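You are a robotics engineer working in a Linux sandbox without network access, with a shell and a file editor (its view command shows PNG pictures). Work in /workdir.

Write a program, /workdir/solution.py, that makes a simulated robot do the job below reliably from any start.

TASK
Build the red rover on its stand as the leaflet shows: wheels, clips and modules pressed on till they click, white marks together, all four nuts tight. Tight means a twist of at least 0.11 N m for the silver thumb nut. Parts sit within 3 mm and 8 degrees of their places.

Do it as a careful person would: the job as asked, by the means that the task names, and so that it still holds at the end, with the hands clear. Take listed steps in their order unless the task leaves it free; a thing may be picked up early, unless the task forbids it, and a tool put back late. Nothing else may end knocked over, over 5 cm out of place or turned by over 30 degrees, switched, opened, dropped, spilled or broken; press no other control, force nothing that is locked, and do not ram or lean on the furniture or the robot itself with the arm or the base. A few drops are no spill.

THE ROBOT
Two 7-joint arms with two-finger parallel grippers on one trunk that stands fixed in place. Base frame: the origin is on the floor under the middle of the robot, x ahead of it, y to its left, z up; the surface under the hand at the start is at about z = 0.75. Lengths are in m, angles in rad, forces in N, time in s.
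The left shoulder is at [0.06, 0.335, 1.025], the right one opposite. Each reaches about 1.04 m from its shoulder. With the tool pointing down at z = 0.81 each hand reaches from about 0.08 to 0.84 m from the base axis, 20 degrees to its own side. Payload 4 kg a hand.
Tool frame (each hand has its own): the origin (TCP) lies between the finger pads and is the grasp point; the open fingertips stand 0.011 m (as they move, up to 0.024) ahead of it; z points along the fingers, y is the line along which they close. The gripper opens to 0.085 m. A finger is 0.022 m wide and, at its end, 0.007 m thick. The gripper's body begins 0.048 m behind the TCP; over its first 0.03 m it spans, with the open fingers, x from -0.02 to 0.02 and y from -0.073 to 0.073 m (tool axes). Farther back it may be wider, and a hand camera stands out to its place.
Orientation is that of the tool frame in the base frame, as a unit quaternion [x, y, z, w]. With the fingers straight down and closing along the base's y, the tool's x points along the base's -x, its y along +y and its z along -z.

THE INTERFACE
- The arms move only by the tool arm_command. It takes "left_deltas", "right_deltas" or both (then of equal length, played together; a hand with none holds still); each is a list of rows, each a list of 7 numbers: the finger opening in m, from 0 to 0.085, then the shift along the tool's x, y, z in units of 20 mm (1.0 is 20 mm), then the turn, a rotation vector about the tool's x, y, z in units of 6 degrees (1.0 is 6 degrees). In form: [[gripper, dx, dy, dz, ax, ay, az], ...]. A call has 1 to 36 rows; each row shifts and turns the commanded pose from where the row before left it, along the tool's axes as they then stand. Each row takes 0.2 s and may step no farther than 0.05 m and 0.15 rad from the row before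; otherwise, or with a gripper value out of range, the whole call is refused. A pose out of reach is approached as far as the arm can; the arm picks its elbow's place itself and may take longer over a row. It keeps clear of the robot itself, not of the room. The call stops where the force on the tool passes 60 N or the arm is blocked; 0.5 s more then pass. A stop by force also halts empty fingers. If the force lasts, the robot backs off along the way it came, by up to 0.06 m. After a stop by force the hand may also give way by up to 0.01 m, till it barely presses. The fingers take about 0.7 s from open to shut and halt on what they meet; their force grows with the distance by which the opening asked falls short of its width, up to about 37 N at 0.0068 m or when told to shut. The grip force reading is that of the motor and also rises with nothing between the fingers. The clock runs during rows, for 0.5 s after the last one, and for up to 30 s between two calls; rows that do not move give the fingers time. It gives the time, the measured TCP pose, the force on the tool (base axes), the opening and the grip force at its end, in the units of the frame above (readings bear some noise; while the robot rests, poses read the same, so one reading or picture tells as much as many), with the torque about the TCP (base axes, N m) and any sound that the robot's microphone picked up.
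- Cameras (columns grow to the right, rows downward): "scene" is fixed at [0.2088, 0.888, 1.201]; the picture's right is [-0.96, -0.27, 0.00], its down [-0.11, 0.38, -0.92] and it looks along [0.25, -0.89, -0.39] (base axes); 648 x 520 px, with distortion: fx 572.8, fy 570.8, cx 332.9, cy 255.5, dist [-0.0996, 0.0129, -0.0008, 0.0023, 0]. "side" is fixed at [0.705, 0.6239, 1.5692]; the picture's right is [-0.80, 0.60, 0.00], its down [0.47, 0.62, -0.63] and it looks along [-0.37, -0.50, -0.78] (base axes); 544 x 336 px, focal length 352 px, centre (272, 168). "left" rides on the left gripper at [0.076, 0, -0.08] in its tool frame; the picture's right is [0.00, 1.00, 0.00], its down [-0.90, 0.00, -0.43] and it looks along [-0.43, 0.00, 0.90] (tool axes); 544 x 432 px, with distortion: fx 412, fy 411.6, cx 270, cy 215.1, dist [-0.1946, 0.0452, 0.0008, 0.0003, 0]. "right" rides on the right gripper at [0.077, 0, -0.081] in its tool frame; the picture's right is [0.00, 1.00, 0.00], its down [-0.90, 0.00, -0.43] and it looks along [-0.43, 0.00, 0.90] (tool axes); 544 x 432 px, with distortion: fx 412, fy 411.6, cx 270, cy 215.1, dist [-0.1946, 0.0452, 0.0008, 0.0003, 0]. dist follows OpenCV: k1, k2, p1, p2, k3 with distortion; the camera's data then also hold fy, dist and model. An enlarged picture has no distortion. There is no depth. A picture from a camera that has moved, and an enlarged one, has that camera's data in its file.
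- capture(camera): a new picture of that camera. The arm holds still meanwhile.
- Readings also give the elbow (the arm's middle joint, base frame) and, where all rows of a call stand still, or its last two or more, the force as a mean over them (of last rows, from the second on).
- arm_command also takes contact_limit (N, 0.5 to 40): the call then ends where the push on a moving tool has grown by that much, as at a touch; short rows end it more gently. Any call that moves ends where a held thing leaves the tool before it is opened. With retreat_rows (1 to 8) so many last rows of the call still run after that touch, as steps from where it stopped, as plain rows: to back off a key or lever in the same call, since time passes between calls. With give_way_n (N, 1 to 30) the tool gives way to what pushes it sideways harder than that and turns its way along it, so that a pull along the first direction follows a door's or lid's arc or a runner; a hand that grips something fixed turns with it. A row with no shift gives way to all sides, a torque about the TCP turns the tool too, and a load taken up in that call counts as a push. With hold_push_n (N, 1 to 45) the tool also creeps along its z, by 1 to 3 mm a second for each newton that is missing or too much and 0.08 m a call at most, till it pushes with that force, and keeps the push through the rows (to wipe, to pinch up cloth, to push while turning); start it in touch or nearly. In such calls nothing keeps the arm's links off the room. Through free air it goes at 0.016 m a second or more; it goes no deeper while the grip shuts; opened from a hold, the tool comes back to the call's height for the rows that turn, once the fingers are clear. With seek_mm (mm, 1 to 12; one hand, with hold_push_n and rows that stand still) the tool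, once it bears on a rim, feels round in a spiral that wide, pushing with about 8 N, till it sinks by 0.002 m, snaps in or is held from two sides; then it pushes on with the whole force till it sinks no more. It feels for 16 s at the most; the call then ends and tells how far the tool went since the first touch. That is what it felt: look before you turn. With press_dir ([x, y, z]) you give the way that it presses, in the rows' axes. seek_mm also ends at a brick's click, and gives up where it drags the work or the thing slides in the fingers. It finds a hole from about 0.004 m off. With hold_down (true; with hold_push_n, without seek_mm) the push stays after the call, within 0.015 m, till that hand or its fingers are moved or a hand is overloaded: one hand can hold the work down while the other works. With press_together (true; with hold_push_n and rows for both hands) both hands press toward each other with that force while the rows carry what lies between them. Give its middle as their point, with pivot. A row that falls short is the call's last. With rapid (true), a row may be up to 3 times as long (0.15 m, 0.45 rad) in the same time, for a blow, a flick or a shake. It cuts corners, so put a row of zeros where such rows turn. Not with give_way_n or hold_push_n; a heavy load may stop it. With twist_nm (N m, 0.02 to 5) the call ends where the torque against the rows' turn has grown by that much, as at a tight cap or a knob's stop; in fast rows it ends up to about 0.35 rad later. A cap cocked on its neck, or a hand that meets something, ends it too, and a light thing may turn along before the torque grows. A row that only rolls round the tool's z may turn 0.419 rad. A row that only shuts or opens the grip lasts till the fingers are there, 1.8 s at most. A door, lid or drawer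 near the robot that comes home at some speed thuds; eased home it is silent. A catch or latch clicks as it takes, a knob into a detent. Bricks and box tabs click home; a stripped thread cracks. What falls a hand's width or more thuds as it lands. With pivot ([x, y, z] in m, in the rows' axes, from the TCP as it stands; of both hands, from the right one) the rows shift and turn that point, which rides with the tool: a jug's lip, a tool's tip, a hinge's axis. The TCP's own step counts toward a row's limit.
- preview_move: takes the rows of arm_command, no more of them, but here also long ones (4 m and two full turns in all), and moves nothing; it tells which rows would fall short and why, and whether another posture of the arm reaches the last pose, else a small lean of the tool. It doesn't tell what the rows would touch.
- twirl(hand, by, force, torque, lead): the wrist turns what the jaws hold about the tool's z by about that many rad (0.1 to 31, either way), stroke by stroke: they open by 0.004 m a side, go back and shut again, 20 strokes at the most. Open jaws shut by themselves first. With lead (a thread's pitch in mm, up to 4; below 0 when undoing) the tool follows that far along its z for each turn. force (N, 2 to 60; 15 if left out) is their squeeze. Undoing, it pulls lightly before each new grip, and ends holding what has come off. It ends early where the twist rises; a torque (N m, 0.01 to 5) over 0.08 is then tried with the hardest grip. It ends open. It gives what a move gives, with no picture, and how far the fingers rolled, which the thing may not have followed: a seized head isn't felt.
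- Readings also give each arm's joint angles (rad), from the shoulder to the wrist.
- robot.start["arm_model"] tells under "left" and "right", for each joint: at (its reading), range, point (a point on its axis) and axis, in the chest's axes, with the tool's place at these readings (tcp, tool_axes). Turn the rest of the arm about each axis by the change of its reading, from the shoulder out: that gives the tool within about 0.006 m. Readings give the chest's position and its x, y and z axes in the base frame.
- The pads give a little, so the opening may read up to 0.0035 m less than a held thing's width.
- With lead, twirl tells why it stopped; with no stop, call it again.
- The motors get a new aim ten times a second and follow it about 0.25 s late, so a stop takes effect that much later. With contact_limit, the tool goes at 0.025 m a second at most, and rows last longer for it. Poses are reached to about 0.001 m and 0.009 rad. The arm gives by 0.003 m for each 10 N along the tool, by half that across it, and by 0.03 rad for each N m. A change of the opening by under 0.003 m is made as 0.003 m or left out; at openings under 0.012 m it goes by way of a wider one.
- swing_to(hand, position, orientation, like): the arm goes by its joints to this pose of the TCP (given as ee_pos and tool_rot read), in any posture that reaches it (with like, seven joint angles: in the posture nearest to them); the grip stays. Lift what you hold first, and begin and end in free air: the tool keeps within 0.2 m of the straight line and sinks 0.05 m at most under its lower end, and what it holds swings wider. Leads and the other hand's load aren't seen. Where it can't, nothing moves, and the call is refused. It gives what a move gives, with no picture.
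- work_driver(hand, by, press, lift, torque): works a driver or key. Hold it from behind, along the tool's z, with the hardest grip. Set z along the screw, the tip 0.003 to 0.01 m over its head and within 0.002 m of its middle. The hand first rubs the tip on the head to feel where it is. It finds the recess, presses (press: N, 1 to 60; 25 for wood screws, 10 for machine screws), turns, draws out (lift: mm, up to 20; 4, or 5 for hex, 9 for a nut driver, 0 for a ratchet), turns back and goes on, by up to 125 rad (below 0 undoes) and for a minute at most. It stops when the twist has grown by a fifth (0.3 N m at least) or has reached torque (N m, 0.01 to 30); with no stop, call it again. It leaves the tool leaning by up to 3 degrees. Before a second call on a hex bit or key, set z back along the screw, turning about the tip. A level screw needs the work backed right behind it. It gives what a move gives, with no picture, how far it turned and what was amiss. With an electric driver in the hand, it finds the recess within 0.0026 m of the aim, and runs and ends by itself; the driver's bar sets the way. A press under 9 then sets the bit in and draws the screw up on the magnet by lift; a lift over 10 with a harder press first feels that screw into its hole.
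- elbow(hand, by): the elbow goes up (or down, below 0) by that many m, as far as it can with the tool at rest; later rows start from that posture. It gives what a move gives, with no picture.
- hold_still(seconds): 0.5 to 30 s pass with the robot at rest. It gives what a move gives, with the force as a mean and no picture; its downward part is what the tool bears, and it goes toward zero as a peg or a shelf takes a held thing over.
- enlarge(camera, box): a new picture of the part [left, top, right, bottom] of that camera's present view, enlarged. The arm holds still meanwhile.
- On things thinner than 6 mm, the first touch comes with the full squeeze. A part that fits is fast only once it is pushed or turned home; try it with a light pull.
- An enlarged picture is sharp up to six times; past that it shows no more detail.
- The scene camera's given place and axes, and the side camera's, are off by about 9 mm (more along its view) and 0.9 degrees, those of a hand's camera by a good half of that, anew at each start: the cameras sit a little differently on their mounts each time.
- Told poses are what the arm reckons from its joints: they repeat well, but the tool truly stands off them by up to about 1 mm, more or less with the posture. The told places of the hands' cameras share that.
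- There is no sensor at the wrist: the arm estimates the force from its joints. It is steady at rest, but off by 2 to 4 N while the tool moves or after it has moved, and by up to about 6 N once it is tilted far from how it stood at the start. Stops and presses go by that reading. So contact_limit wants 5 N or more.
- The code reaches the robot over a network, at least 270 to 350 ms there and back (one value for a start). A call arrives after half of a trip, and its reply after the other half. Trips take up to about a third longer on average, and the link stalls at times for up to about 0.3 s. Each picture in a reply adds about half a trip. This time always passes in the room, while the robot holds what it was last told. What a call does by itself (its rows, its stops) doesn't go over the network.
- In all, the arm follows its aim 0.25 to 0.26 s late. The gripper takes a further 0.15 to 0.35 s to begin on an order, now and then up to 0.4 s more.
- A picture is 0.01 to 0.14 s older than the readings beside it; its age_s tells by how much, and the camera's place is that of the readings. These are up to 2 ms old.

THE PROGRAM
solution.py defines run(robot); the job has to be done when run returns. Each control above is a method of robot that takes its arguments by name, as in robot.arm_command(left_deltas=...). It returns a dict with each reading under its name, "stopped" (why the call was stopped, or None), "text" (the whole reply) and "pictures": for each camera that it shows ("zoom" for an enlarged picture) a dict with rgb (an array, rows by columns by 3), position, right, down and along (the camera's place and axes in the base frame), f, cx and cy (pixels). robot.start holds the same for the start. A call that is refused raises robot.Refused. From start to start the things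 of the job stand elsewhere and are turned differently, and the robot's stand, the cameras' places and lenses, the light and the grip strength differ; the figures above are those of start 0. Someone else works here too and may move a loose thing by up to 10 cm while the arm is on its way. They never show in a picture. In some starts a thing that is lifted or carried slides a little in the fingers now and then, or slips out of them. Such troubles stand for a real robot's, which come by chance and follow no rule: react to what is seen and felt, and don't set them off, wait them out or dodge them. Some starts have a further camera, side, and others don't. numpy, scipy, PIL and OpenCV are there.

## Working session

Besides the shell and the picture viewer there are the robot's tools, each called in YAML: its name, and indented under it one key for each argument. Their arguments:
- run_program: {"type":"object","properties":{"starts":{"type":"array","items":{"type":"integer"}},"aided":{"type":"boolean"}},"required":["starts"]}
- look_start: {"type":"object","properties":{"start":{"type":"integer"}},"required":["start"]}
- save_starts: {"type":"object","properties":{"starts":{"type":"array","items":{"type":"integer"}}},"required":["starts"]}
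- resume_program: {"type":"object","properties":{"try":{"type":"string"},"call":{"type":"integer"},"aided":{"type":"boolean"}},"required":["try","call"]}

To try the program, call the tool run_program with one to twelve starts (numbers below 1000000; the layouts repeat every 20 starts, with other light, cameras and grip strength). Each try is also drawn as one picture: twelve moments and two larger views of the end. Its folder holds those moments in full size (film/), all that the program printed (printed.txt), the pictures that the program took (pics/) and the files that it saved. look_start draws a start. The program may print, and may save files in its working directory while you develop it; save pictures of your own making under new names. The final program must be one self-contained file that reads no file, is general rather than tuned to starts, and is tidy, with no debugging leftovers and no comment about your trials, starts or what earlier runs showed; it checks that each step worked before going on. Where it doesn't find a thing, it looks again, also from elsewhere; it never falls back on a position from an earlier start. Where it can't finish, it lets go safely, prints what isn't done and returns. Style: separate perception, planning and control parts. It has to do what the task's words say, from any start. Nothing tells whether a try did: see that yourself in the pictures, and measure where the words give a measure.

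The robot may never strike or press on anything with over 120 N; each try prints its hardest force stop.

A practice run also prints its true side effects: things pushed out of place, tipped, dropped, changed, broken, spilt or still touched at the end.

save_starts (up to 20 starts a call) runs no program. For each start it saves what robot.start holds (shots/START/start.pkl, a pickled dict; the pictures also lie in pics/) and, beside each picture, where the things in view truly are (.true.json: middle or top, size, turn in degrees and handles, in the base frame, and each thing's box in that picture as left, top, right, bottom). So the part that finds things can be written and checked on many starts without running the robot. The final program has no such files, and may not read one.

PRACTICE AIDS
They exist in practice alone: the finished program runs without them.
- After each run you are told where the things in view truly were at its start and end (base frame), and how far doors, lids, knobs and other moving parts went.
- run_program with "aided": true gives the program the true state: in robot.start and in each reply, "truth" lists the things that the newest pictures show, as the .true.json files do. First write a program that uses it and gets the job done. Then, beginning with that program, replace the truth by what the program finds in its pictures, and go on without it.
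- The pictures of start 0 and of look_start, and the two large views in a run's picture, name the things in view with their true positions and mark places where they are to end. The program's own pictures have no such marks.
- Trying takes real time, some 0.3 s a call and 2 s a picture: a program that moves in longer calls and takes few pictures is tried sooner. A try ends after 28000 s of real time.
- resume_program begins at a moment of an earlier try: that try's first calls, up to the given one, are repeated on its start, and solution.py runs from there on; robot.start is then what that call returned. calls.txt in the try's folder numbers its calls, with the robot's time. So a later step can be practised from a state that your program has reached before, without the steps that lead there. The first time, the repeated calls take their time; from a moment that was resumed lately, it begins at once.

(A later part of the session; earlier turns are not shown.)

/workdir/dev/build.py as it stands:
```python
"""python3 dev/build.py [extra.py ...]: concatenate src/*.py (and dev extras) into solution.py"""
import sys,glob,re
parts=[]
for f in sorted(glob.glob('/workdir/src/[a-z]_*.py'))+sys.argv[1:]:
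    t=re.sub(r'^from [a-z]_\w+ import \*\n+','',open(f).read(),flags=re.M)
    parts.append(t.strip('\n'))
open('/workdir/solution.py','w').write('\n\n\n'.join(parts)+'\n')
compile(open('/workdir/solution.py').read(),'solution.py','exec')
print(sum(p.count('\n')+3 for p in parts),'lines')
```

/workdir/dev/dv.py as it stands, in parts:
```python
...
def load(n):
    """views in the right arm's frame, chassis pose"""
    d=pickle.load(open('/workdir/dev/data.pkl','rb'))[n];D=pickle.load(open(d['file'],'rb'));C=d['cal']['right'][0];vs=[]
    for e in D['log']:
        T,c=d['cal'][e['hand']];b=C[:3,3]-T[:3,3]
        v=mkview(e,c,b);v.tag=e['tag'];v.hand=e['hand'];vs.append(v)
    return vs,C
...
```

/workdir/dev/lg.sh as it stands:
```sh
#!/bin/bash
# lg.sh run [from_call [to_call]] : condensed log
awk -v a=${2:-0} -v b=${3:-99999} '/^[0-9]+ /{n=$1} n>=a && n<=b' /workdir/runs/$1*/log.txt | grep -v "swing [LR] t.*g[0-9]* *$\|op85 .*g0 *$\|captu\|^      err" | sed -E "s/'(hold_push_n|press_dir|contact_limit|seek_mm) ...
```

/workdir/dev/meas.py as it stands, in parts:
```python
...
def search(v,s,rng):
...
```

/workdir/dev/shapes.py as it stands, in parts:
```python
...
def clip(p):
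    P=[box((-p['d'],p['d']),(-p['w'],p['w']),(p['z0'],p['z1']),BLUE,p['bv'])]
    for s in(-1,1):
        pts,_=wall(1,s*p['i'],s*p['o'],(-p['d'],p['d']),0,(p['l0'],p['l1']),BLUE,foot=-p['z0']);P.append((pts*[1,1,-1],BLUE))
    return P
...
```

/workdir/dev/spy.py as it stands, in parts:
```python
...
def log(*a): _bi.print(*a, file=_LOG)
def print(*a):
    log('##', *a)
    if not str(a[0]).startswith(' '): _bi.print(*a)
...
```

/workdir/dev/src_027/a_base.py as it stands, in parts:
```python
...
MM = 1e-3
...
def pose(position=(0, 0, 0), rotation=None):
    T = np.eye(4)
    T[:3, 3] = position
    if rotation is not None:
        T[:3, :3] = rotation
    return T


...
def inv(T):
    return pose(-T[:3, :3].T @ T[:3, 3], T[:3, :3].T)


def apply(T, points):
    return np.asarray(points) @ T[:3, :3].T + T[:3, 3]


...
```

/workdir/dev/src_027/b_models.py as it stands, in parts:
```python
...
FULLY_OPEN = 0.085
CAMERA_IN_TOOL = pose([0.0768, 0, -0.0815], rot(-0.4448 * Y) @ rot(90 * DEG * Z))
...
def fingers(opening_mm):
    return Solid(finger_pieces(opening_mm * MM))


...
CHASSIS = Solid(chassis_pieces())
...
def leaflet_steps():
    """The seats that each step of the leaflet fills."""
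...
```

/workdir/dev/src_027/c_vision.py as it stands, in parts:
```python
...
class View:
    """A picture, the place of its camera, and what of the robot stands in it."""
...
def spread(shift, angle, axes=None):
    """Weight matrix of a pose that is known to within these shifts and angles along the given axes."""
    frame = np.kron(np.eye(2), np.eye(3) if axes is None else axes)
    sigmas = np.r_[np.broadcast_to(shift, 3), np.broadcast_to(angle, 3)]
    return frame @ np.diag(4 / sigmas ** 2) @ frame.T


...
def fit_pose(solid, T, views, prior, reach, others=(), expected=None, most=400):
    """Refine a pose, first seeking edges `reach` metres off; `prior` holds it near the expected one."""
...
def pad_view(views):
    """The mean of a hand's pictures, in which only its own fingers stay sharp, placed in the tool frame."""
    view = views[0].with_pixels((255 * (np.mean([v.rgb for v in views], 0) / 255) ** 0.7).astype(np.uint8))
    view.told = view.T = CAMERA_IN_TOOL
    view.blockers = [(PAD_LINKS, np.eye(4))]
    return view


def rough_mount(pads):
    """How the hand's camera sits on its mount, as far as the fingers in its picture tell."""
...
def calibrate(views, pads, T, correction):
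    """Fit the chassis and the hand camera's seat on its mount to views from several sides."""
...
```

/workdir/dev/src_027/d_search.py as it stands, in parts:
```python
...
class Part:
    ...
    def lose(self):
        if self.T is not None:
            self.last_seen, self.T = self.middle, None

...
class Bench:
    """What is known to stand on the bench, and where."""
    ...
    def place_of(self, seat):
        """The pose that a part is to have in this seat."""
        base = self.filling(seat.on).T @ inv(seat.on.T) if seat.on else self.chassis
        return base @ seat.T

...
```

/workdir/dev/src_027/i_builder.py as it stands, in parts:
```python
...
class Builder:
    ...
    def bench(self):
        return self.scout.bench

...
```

View /workdir/view/a.png

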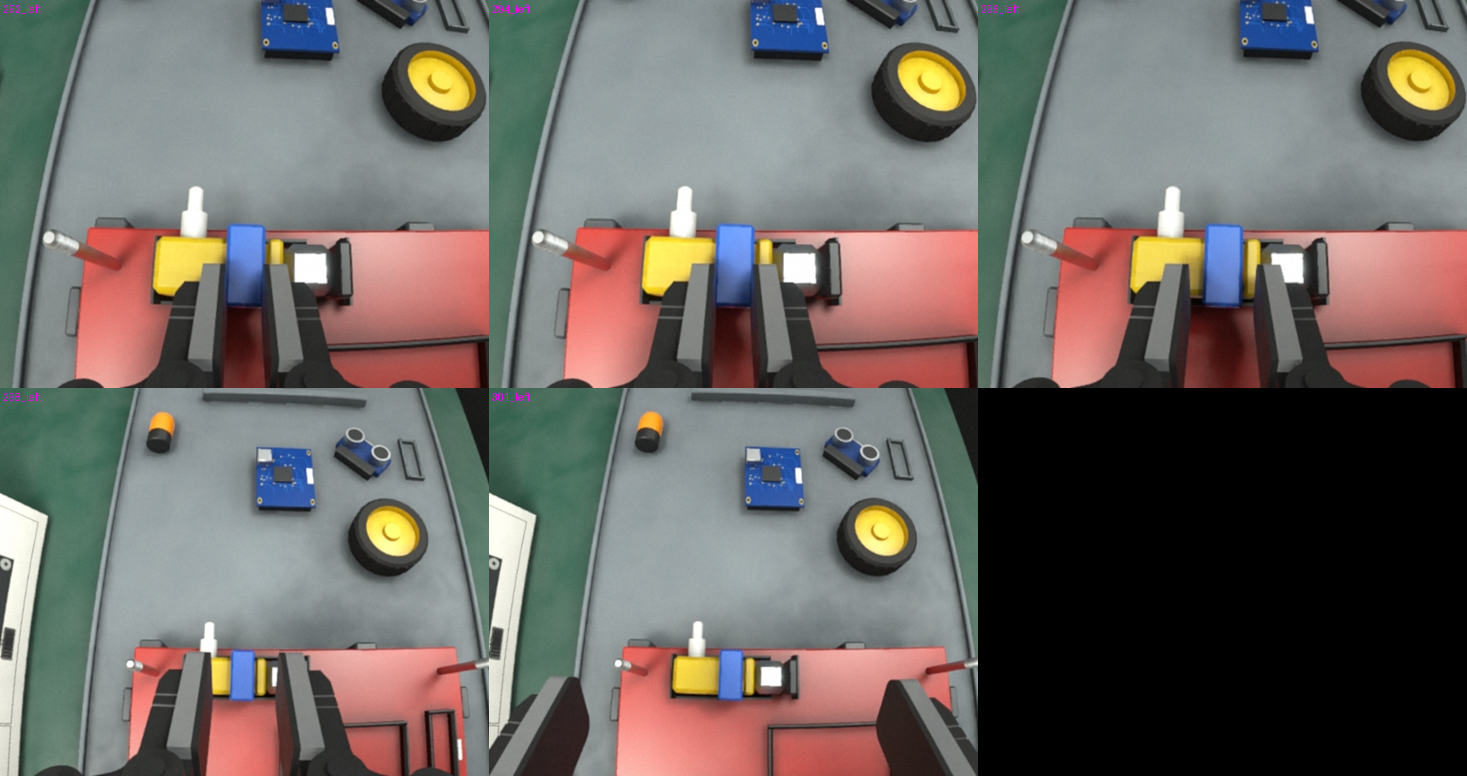

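```bash
cd /workdir && python3 - <<'EOF'
import glob,re,collections,numpy as np
M=collections.defaultdict(list);S=collections.defaultdict(list)
for f in glob.glob('runs/02[246]_*/log.txt'):
    L=open(f).read().split('\n');how=None
    for l in L:
        if 'heard: snap' in l: how='move-stop' if 'contact_limit' in l and 'TOUCH' in l else 'move' if 'contact_limit' in l else 'press' if 'hold_push' in l else 'other'
        m=re.search(r'FIT (.*) True missing (\S+)',l)
        if m: M[m[1],how].append(float(m[2]));how=None
for k in sorted(M,key=str): v=np.array(M[k]);print(k,len(v),'median %.1f'%np.median(v),'top',np.sort(v)[-6:],'min',v.min())
EOF
sed -n '/^def straight/,/^def /p' src/*.py; grep -n "straight(" src/*.py; dev/lg.sh 026_start119 150 260 | grep -v "^   held\|^   seat\|^   sight" | cut -c1-190 | head -60
```

```text
('battery', None) 28 median 0.7 top [1.2 1.2 1.2 1.3 1.5 1.7] min -0.5
('beacon', 'press') 22 median 0.3 top [0.8 0.8 0.9 0.9 1.3 1.3] min -0.1
('clip', 'move-stop') 1 median 28.7 top [28.7] min 28.7
('clip', 'press') 64 median 0.1 top [0.6 0.7 0.8 0.9 2.1 2.1] min -9.2
('clip', None) 1 median 1.4 top [1.4] min 1.4
('controller', 'press') 22 median 0.5 top [0.6 0.7 0.7 0.8 0.9 1.1] min -0.2
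('deck', None) 24 median 0.9 top [1.3 1.3 1.3 1.3 1.4 1.6] min 0.3
('line sensor', 'move') 2 median 0.5 top [0.1 0.8] min 0.1
('line sensor', 'move-stop') 3 median -0.1 top [-0.1 -0.1  0.3] min -0.1
('line sensor', 'other') 1 median -0.2 top [-0.2] min -0.2
('line sensor', 'press') 23 median 0.5 top [1.  1.1 1.3 2.3 2.4 2.7] min -4.3
('motor', None) 70 median 0.1 top [0.7 0.7 0.7 1.  1.1 1.3] min -0.4
('nut', None) 92 median 5.5 top [6.  6.1 6.2 6.2 6.4 6.4] min 4.3
('sonar', 'move-stop') 2 median 0.6 top [0.5 0.6] min 0.5
('sonar', 'press') 20 median 0.2 top [0.4 0.5 0.5 0.6 0.7 1. ] min -3.8
('spacer', None) 110 median 0.4 top [1.  1.  1.2 1.7 1.9 1.9] min -1.1
('wheel', 'press') 59 median -0.5 top [0.5 0.5 0.6 0.6 0.9 1.6] min -14.2
def straight(A, B, shift=ROW_SHIFT, angle=ROW_TURN):
    """Poses from A (left out) to B."""
    twist = twist_between(A, B)
    count = max(1, math.ceil(np.linalg.norm(twist[:3]) / shift), math.ceil(np.linalg.norm(twist[3:]) / angle))
    return [nudged(A, twist * (i + 1) / count) for i in range(count)]


class Chain:
    """The kinematics of one arm, worked for many postures at once."""

    EASY = np.array([0, 0.5, 0, 1.4, 0, 1.2, 0])
    SWIVEL, ROLL = 2, 6

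    def __init__(self, model, chest):
        self.at, self.limits = np.array(model["at"]), np.array(model["range"])
        self.limits[3, 0], self.limits[5, 0] = 0.25, 0.1
        self.points = apply(chest, model["point"])
        self.side = np.sign(self.points[0, 1])
        self.axes = np.array([unit(chest[:3, :3] @ axis) for axis in model["axis"]])
        self.skews = np.array([np.cross(np.eye(3), axis) for axis in self.axes])
        u, _, vt = np.linalg.svd(np.transpose(model["tool_axes"]))
        self.tool = chest @ pose(model["tcp"], u @ vt)

    def forward(self, q):
        """Tool poses, and a point and the axis of each joint."""
        angles = (np.atleast_2d(q) - self.at)[..., None, None]
        turns = np.eye(3) + np.sin(angles) * self.skews + (1 - np.cos(angles)) * (self.skews @ self.skews)
        R, t = np.eye(3), np.zeros(3)
        points, axes = np.empty((2, len(angles), 7, 3))
        for j in range(7):
            points[:, j], axes[:, j] = R @ self.points[j] + t, R @ self.axes[j]
            R = R @ turns[:, j]
            t = points[:, j] - R @ self.points[j]
        T = np.tile(np.eye(4), (len(angles), 1, 1))
        T[:, :3, :3], T[:, :3, 3] = R @ self.tool[:3, :3], R @ self.tool[:3, 3] + t
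        return T, points, axes

    def solve(self, goals):
        """Elbow-up postures for these tool poses, and their strain (inf where out of reach)."""
        goals = np.reshape(goals, (-1, 4, 4))
        q = np.tile(self.EASY, (len(goals), 1))
        for _ in range(22):
            T, points, axes = self.forward(q)
            error = np.c_[goals[:, :3, 3] - T[:, :3, 3], 0.3 * cross(T[:, :3, 2], goals[:, :3, 2])]
            swings = axes - (axes * T[:, None, :3, 2]).sum(2, keepdims=True) * T[:, None, :3, 2]
            J = np.concatenate([cross(axes, T[:, None, :3, 3] - points), 0.3 * swings], 2)
            J[:, [self.SWIVEL, self.ROLL]] = 0
            step = np.linalg.solve(J @ J.transpose(0, 2, 1) + 2e-4 * np.eye(7), J @ error[..., None])[..., 0]
            q = np.clip(q + step / np.maximum(1, np.abs(step).max(1) / 0.45)[:, None], *self.limits.T)
        T, points, axes = self.forward(q)
        q[:, self.ROLL] = np.arctan2((cross(T[:, :3, 0], goals[:, :3, 0]) * axes[:, self.ROLL]).sum(1),
                                     (T[:, :3, 0] * goals[:, :3, 0]).sum(1))
        room = np.minimum(q - self.limits[:, 0], self.limits[:, 1] - q)
        ahead, across = points[:, 5, 0], -self.side * points[:, 5, 1]
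        strain = (ramp(room, 0.55, 0.1) ** 2).sum(1) + ramp(ahead, 0.22, 0.14) + ramp(across, 0.1, 0.36)
        usable = (np.linalg.norm(error, axis=1) < 0.002) & (room.min(1) > 0.1) & (ahead > 0.14) & (across < 0.36)
        return q, np.where(usable, strain, np.inf)

    def sweep(self, q_from, q_to):
        """Tool poses on the way by the joints from one posture to another."""
        change = q_to - q_from
        count = 2 + int(np.abs(change) @ [35, 35, 20, 28, 14, 18, 7])
        return self.forward(q_from + np.linspace(0, 1, count)[:, None] * change)[0]


@functools.lru_cache(200)
def stamp(solid, pose_bytes):
src/e_kinematics.py:22:def straight(A, B, shift=ROW_SHIFT, angle=ROW_TURN):
src/g_arm.py:71:        path = [T for A, B in zip([self.T, *goals], goals) for T in straight(A, B)]
 inspect motor 0.57 [ 0. 0.5 0.3 -0.8 -3.8 5.2]
=== motor seat [-33.5 -46. 11.2] R cost 0.7 w19 open[31. 27.] 0>0 from [444.2 16.2 792.4] to [444.1 15.7 791.4] (0s)
 sight motor 0.72 [ 0.2 0.2 0.1 14. -0. -3.1]
163 R x1 op31 d[0. 0. 0.] t540 p[446.9 16.6 894.6] F[-1.6 2.7 1.6] w31.1 g0 
164 R x1 op31 d[-0. 0.5 24.9] t541 p[446.5 16.5 870.2] F[-0.2 1.5 -0.9] w31.1 g0 
165 R x2 op31 d[ 0.4 0.8 50.5] t544 p[446.5 15.8 818.6] F[-0.2 2.3 -0.7] w31.1 g0 {contact_limit: 8.0} 
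166 R x1 op0 d[0. 0. 0.] t545 p[446.5 15.9 818.9] F[-0.3 2.1 -0.4] w18.9 g48 
 FIT motor True missing 1.1 off [0.3 0.2 1.1]
167 R x1 op27 d[0. 0. 0.] t547 p[446.5 15.8 818.9] F[-0.2 2. -0.8] w26.9 g0 
168 R x2 op27 d[ 0. -1. -75.] t548 p[447.4 15.8 894.4] F[-1. 1.7 -0.5] w26.9 g0 
 inspect motor 0.66 [-0.3 0.6 0.3 1.3 -1.1 -1.7]
=== clip seat [-36. -46. 0.] R cost 1.6 w26 open[37.6 33.6] 19^>15^ from [551.2 -40.3 752.5] to [446.6 15.7 780.2] (2s)
 sight clip 0.66 [ -0.7 -0.1 -0.6 7.4 -10.1 2.8]
175 R x1 op38 d[0. 0. 0.] t561 p[553.7 -28.3 863.1] F[-1.2 2.4 0. ] w38.1 g0 
176 R x1 op38 d[-6.7 -4.4 24.4] t562 p[552.9 -28.5 838.1] F[-0.9 2.3 1.5] w38.1 g0 
177 R x2 op38 d[-12.1 -10. 48.1] t565 p[552.2 -28.5 786.2] F[-2. 2.9 0.6] w38.1 g0 {contact_limit: 8.0} 
178 R x1 op0 d[0. 0. 0.] t566 p[552.3 -28.6 786.8] F[-1.3 2.3 1.6] w25.5 g48 
179 R x3 op0 d[ 24.7 19.8 -94.9] t568 p[551.8 -29.2 887.3] F[-1.2 3.5 -0.4] w25.5 g48 
181 R x1 op0 d[-4. 0.4 14.2] t572 p[436.8 15. 871.3] F[-1.2 1.5 0.3] w25.5 g48 
## DROP clip end [446.5 14.8 849.8]
182 R x1 op34 d[0. 0. 0.] t574 p[436.7 15. 872.1] F[-1.2 1.4 0.4] w33.6 g0 
183 R x1 op0 d[0. 0. 0.] t576 p[436.7 15. 872.1] F[-1.2 1.4 0.4] w0.0 g39 
185 R x2 op0 d[ 10.4 0.2 -38.6] t578 p[436.3 14.7 912.5] F[-1.1 1.7 0.6] w0.0 g39 
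## Trying again: the clip has left the fingers.
 inspect clip 0.61 [ 0.4 0.2 1. -0. 4.1 3. ]
 inspect clip 0.07 [-0. 0.2 -0.2 -0.1 -1.2 0. ]
=== clip seat [-36. -46. 0.] R cost 1.4 w26 open[37.6 33.6] 0>0 from [447. 16.1 782.3] to [446.6 15.7 780.2] (1s)
 sight clip 0.66 [-0. -0.2 0.1 0. -6.7 13.7]
199 R x1 op38 d[0. 0. 0.] t624 p[447.6 16.1 889.3] F[0.5 0.8 1. ] w38.1 g0 
200 R x1 op38 d[ 0.8 -0.3 25. ] t625 p[446.2 16.3 864.6] F[-0.5 1.5 0.2] w38.1 g0 
201 R x2 op38 d[-0.5 -0.5 50.3] t628 p[446.6 15.2 813.3] F[-1.3 2.1 0.8] w38.1 g0 {contact_limit: 8.0} 
202 R x1 op0 d[0. 0. 0.] t630 p[446.9 15.2 814.1] F[0.4 1.7 0.5] w25.5 g48 
203 R x6 op0 d[0. 0. 0.] t632 p[447.1 15.7 813.9] F[-2.6 -0.8 22.5] w25.5 g48 {hold_push_n: 22.0, } 
204 R x6 op0 d[0. 0. 0.] t634 p[446.9 15.7 813.7] F[-4. -3.1 35.9] w25.5 g48 {hold_push_n: 34.0, } 
205 R x6 op0 d[0. 0. 0.] t636 p[446.7 15.4 812.7] F[-4.3 -3.7 46.7] w25.5 g47 {hold_push_n: 45.0, } heard: snap
 FIT clip True missing 0.9 off [ 0.2 -0.1 0.9]
207 R x1 op34 d[0. 0. 0.] t638 p[446.8 15.5 812.8] F[-1.2 0.8 0.4] w33.6 g0 
208 R x2 op34 d[ -1.7 1.5 -75. ] t640 p[446.9 15.7 888.1] F[-1.5 2.5 -0.8] w33.6 g0 
 inspect clip 0.67 [ 0.5 0.1 0.3 -0.9 5. 3.9]
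=== clip STAGE R cost 7.5 w26 open[37.6 33.6] 30v>60^ from [529.1 194.7 760.9] to [ 675. -350.7 749.8] (16s)
 sight clip 0.72 [-0.7 -0.3 -0. 0.1 -0.1 1.8]
215 R x1 op38 d[0. 0. 0.] t673 p[534.8 164.7 862.5] F[0.2 0.4 0.3] w37.4 g0 
216 R x1 op38 d[13. 0.6 21.4] t674 p[534.5 163.5 837. ] F[ 0.2 1.3 -0.6] w37.4 g0 
217 R x2 op38 d[24.3 0. 43.1] t677 p[534.8 164. 787.9] F[0.4 0.7 1. ] w37.4 g0 {contact_limit: 8.0} 
218 R x1 op0 d[0. 0. 0.] t678 p[534.3 164. 788.1] F[0.5 1. 0.4] w25.5 g47 
219 R x4 op0 d[ -69.2 -0.2 -121.7] t680 p[533.4 163.6 928. ] F[ 0.3 1.7 -0.4] w25.5 g48 
222 R x3 op0 d[-88.7 -0. 50.8] t695 p[ 661.5 -374.3 826.3] F[3.4 0.4 0.8] w25.5 g48 
 held clip 0.47 tool axes [-0.6 -0.1 -0.3 -1.6 8.2 -1.1]
225 R x2 op0 d[-39. 0.1 23.4] t700 p[ 661.5 -373.7 781.9] F[1.1 1.9 3.4] w25.5 g48 {contact_limit: 8.0} 
226 R x1 op34 d[0. 0. 0.] t701 p[ 661.7 -373.2 779.9] F[1.4 1.7 0.6] w34.3 g0 
227 R x2 op34 d[ 64.9 -0.7 -37.6] t702 p[ 661. -372.8 855.3] F[ 2.1 -0.1 -2.1] w34.3 g0 
=== clip seat [-36. 46. 0.] R cost 0.8 w26 open[37.6 33.6] 0>0 from [ 674.5 -350.7 750.6] to [446.4 -76.3 780.2] (1s)
 sight clip 0.60 [ 0.5 -0.1 -0.9 0.8 3.7 2.4]
232 R x1 op38 d[0. 0. 0.] t722 p[ 674.3 -350.9 857.3] F[-0.9 0.5 -0.3] w37.4 g0 
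233 R x1 op38 d[-0.3 -0.5 25.7] t724 p[ 674.6 -350.8 831.2] F[-0.6 2.6 -0.8] w37.4 g0 
234 R x2 op38 d[-0.4 -0.5 49.6] t726 p[ 675.6 -350.8 781.7] F[-1.6 1.5 0.9] w37.4 g0 {contact_limit: 8.0} 
235 R x1 op0 d[0. 0. 0.] t728 p[ 675.8 -350.7 782.2] F[-1.7 1.6 1.1] w25.5 g48 
236 R x3 op0 d[ -0.1 0.2 -100. ] t730 p[ 674.7 -351. 881.9] F[-0.2 1.8 -0.4] w25.5 g47 
239 R x1 op0 d[ 0.2 0. 13.4] t737 p[445.9 -76.4 868.6] F[0.3 1.5 0.3] w25.5 g48 
 held clip 0.58 tool axes [-0.1 -0.1 -0.1 2.1 5.3 -0.4]
```

```bash
cd /workdir && export OMP_NUM_THREADS=1
grep -l "FIT clip True missing 28.7" runs/02[246]*/log.txt; grep -B12 "FIT clip True missing 28.7" runs/02[246]*/log.txt -h | cut -c1-210; cat > dev/restate.py <<'EOF'
"""restate.py run call seated... : write states.pkl for a plain run. seated = seat_index:part_index (flat order of leaflet_steps / bench.parts); part_index=? loses a part"""
from dv import *
import os
run,call=sys.argv[1],int(sys.argv[2]);n=int(run.split('start')[1]);st=pickle.load(open(f'/workdir/shots/{n}/start.pkl','rb'))
n%=20;F=pickle.load(open(f'/workdir/dev/seen{n+20 if n in(1,2,3) else n}.pkl','rb'));arms=[];C=None
fs=sorted((f for f in glob.glob(f'/workdir/runs/{run}/pics/*.png') if not os.path.basename(f).startswith('000')),key=lambda p:int(os.path.basename(p).split('_')[0]))
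for side in('right','left'):
    T=pose(st[side+'_ee_pos'],Rotation.from_quat(st[side+'_tool_rot']).as_matrix());off=np.array(st['pictures'][side]['position'])-apply(T,CAMERA_IN_TOOL[:3,3]);vs=[]
    for f in [f for f in fs if side in f][:4]:
        j=json.load(open(f[:-3]+'json'));j['rgb']=np.array(Image.open(f).convert('RGB'));v=View(j,np.array(j['position'])-off);v.blockers=[(fingers(85),v.told@inv(CAMERA_IN_TOOL))];vs.append(v)
    pads=pad_view(vs);m=rough_mount(pads)
    for v in vs: v.T=v.told@m
    c=fit_pose(CHASSIS,F[-1],vs,spread([0.02,0.02,0.01],[0.002,0.002,0.1]),0.01);c,corr=calibrate(vs,pads,c,m);C=c if C is None else C
    arms.append(dict(correction=corr,bias=C[:3,3]-c[:3,3],opening=FULLY_OPEN,parked=False));print(side,off/MM,c[:3,3]/MM)
b=Bench(C);seats=[s for x in leaflet_steps() for s in x]
for p,T in zip(b.parts,F): p.T=C@inv(F[-1])@T
idx={}
for a in sys.argv[3:]:
    s,i=a.split(':');p=b.parts[int(i)]
    if s=='?': p.lose()
    else: s=int(s);assert seats[s].kind is p.kind;p.T,p.seat=b.place_of(seats[s]),seats[s];idx[p]=s
print([(i,p.kind.name,None if p.T is None else np.round(p.middle/MM).astype(int).tolist()) for i,p in enumerate(b.parts) if not p.seat]);print([(i,s.kind.name,np.round(b.place_of(s)[:2,3]/MM).tolist()) for i,s in enumerate(seats)][:6])
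f=f'/workdir/runs/{run}/states.pkl';A=pickle.load(open(f,'rb')) if os.path.exists(f) else {}
A[call]=dict(chassis=C,tray=C,leaflet=F[-2],centre=C[:3,3],parts=[dict(p.__dict__,kind=p.kind.name,seat=idx.get(p)) for p in b.parts],arms=arms,start={k:st[k] for k in('arm_model','chest position','chest axes')})
pickle.dump(A,open(f,'wb'))
EOF
python3 dev/build.py; cd dev; python3 restate.py 027_start124 0; sed -n '/^class Part/,/^class Bench/p' ../src/d_search.py; grep -n "ROW_SHIFT" ../src/*.py | head -2
```

```text
runs/026_start106/log.txt
   held clip 0.52 tool axes [-0.2 -0.1 -0.2  1.2  0.1 -1.5]
   seat [ 0.1 -0.2  0.5  0.1 -0.1  0.9]
376 arm_c R x2 op0 d[14.9 -0.4 25.8] t1452 p[430.1 -34.8 850.8] F[ 0.1 -3.1  8. ] w25.7 g44   
      err [ 1.6 -0.6  4.2 -0.5 -6.3  0.8]
378 captu R pic98   
   held clip 0.45 tool axes [-0.   0.  -0.1  0.6  0.3  0.3]
   seat [-0.  -0.3  0.2 -0.5 -0.1 -0.8]
379 arm_c R x1 op0 d[3.4 0.1 2.8] t1455 p[429.7 -34.6 850.7] F[ 0.7 -4.4 16.1] w25.7 g45   
      err [  1.2  -0.1   4.    1.1 -12.2   3.4]
380 arm_c R x1 op0 d[16.  -0.1 27. ] t1456 p[431.4 -33.9 848.3] F[-0.9  0.   1.9] w25.7 g45 {'contact_limit': 10.0} stopped in row 1: TOUCH heard: snap
      err [ 1.7  0.7 29.   0.  -8.2 -0. ]
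381 swing R t1457 p[431.7 -33.8 849. ] F[-0.9 -0.1  2.1] w25.7 g45   
   FIT clip True missing 28.7 off [ 3.2  0.7 28.7]
2706 lines
right [ 0.1    1.046 -0.3  ] [410.084  19.594 780.562]
left [-0.1    0.146  0.7  ] [410.092  19.869 780.31 ]
[(0, 'deck', [433, -408, 774]), (1, 'wheel', [504, 236, 766]), (2, 'wheel', [340, -131, 766]), (3, 'battery', [321, 246, 766]), (4, 'motor', [488, -122, 775]), (5, 'motor', [437, 134, 775]), (6, 'controller', [415, -180, 764]), (7, 'line sensor', [253, 134, 761]), (8, 'sonar', [350, -210, 764]), (9, 'beacon', [517, -227, 765]), (10, 'clip', [426, 204, 761]), (11, 'clip', [273, -24, 766]), (12, 'spacer', [455, 482, 771]), (13, 'spacer', [512, 430, 776]), (14, 'spacer', [413, 278, 776]), (15, 'spacer', [604, 343, 771]), (16, 'nut', [281, 458, 758]), (17, 'nut', [522, 329, 762]), (18, 'nut', [408, 418, 762]), (19, 'nut', [325, 377, 762])]
class Part:
    kind: Kind
    T: np.ndarray = None
    seat: Seat = None
    held: bool = False
    sought: bool = False
    clicked: bool = False
    last_seen: np.ndarray = None
    failed_grips: list = field(default_factory=list)

    @property
    def middle(self):
        return apply(self.T, self.kind.solid.middle)

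    def lose(self):
        if self.T is not None:
            self.last_seen, self.T = self.middle, None

    def take(self):
        self.lose()
        self.held = True

    def put(self, T):
        self.T, self.held, self.sought = T, False, False

    def grudges(self, grips):
        """An extra cost for the grips (tool poses in the part's frame) that are like those which have failed on it."""
        return sum(1.5 * ((grips[:, :3, :3] * failed[:3, :3]).sum((1, 2)) > 2.9) for failed in self.failed_grips)


class Bench:
../src/e_kinematics.py:9:ROW_SHIFT, ROW_TURN = 0.04, 0.13
../src/e_kinematics.py:22:def straight(A, B, shift=ROW_SHIFT, angle=ROW_TURN):Traceback (most recent call last):
  File "/workdir/dev/restate.py", line 22, in <module>
    print([(i,p.kind.name,None if p.T is None else np.round(p.middle/MM).astype(int).tolist()) for i,p in enumerate(b.parts) if not p.seat]);print([(i,s.kind.name,np.round(b.place_of(s)[:2,3]/MM).tolist()) for i,s in enumerate(seats)][:6])
                                                                                                                                                                            ~~~~~~~~~~^^^
  File "/workdir/solution.py", line 1001, in place_of
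    base = self.filling(seat.on).T @ inv(seat.on.T) if seat.on else self.chassis
           ^^^^^^^^^^^^^^^^^^^^^^^
AttributeError: 'NoneType' object has no attribute 'T'
```

```bash
cd /workdir; ls; cmp solution.py dev/solution_027.py && echo same; wc -l solution.py
```

```text
dev
fits.pkl
log.txt
pics
runs
shots
solution.py
src
start0
view
same
2704 solution.py
```

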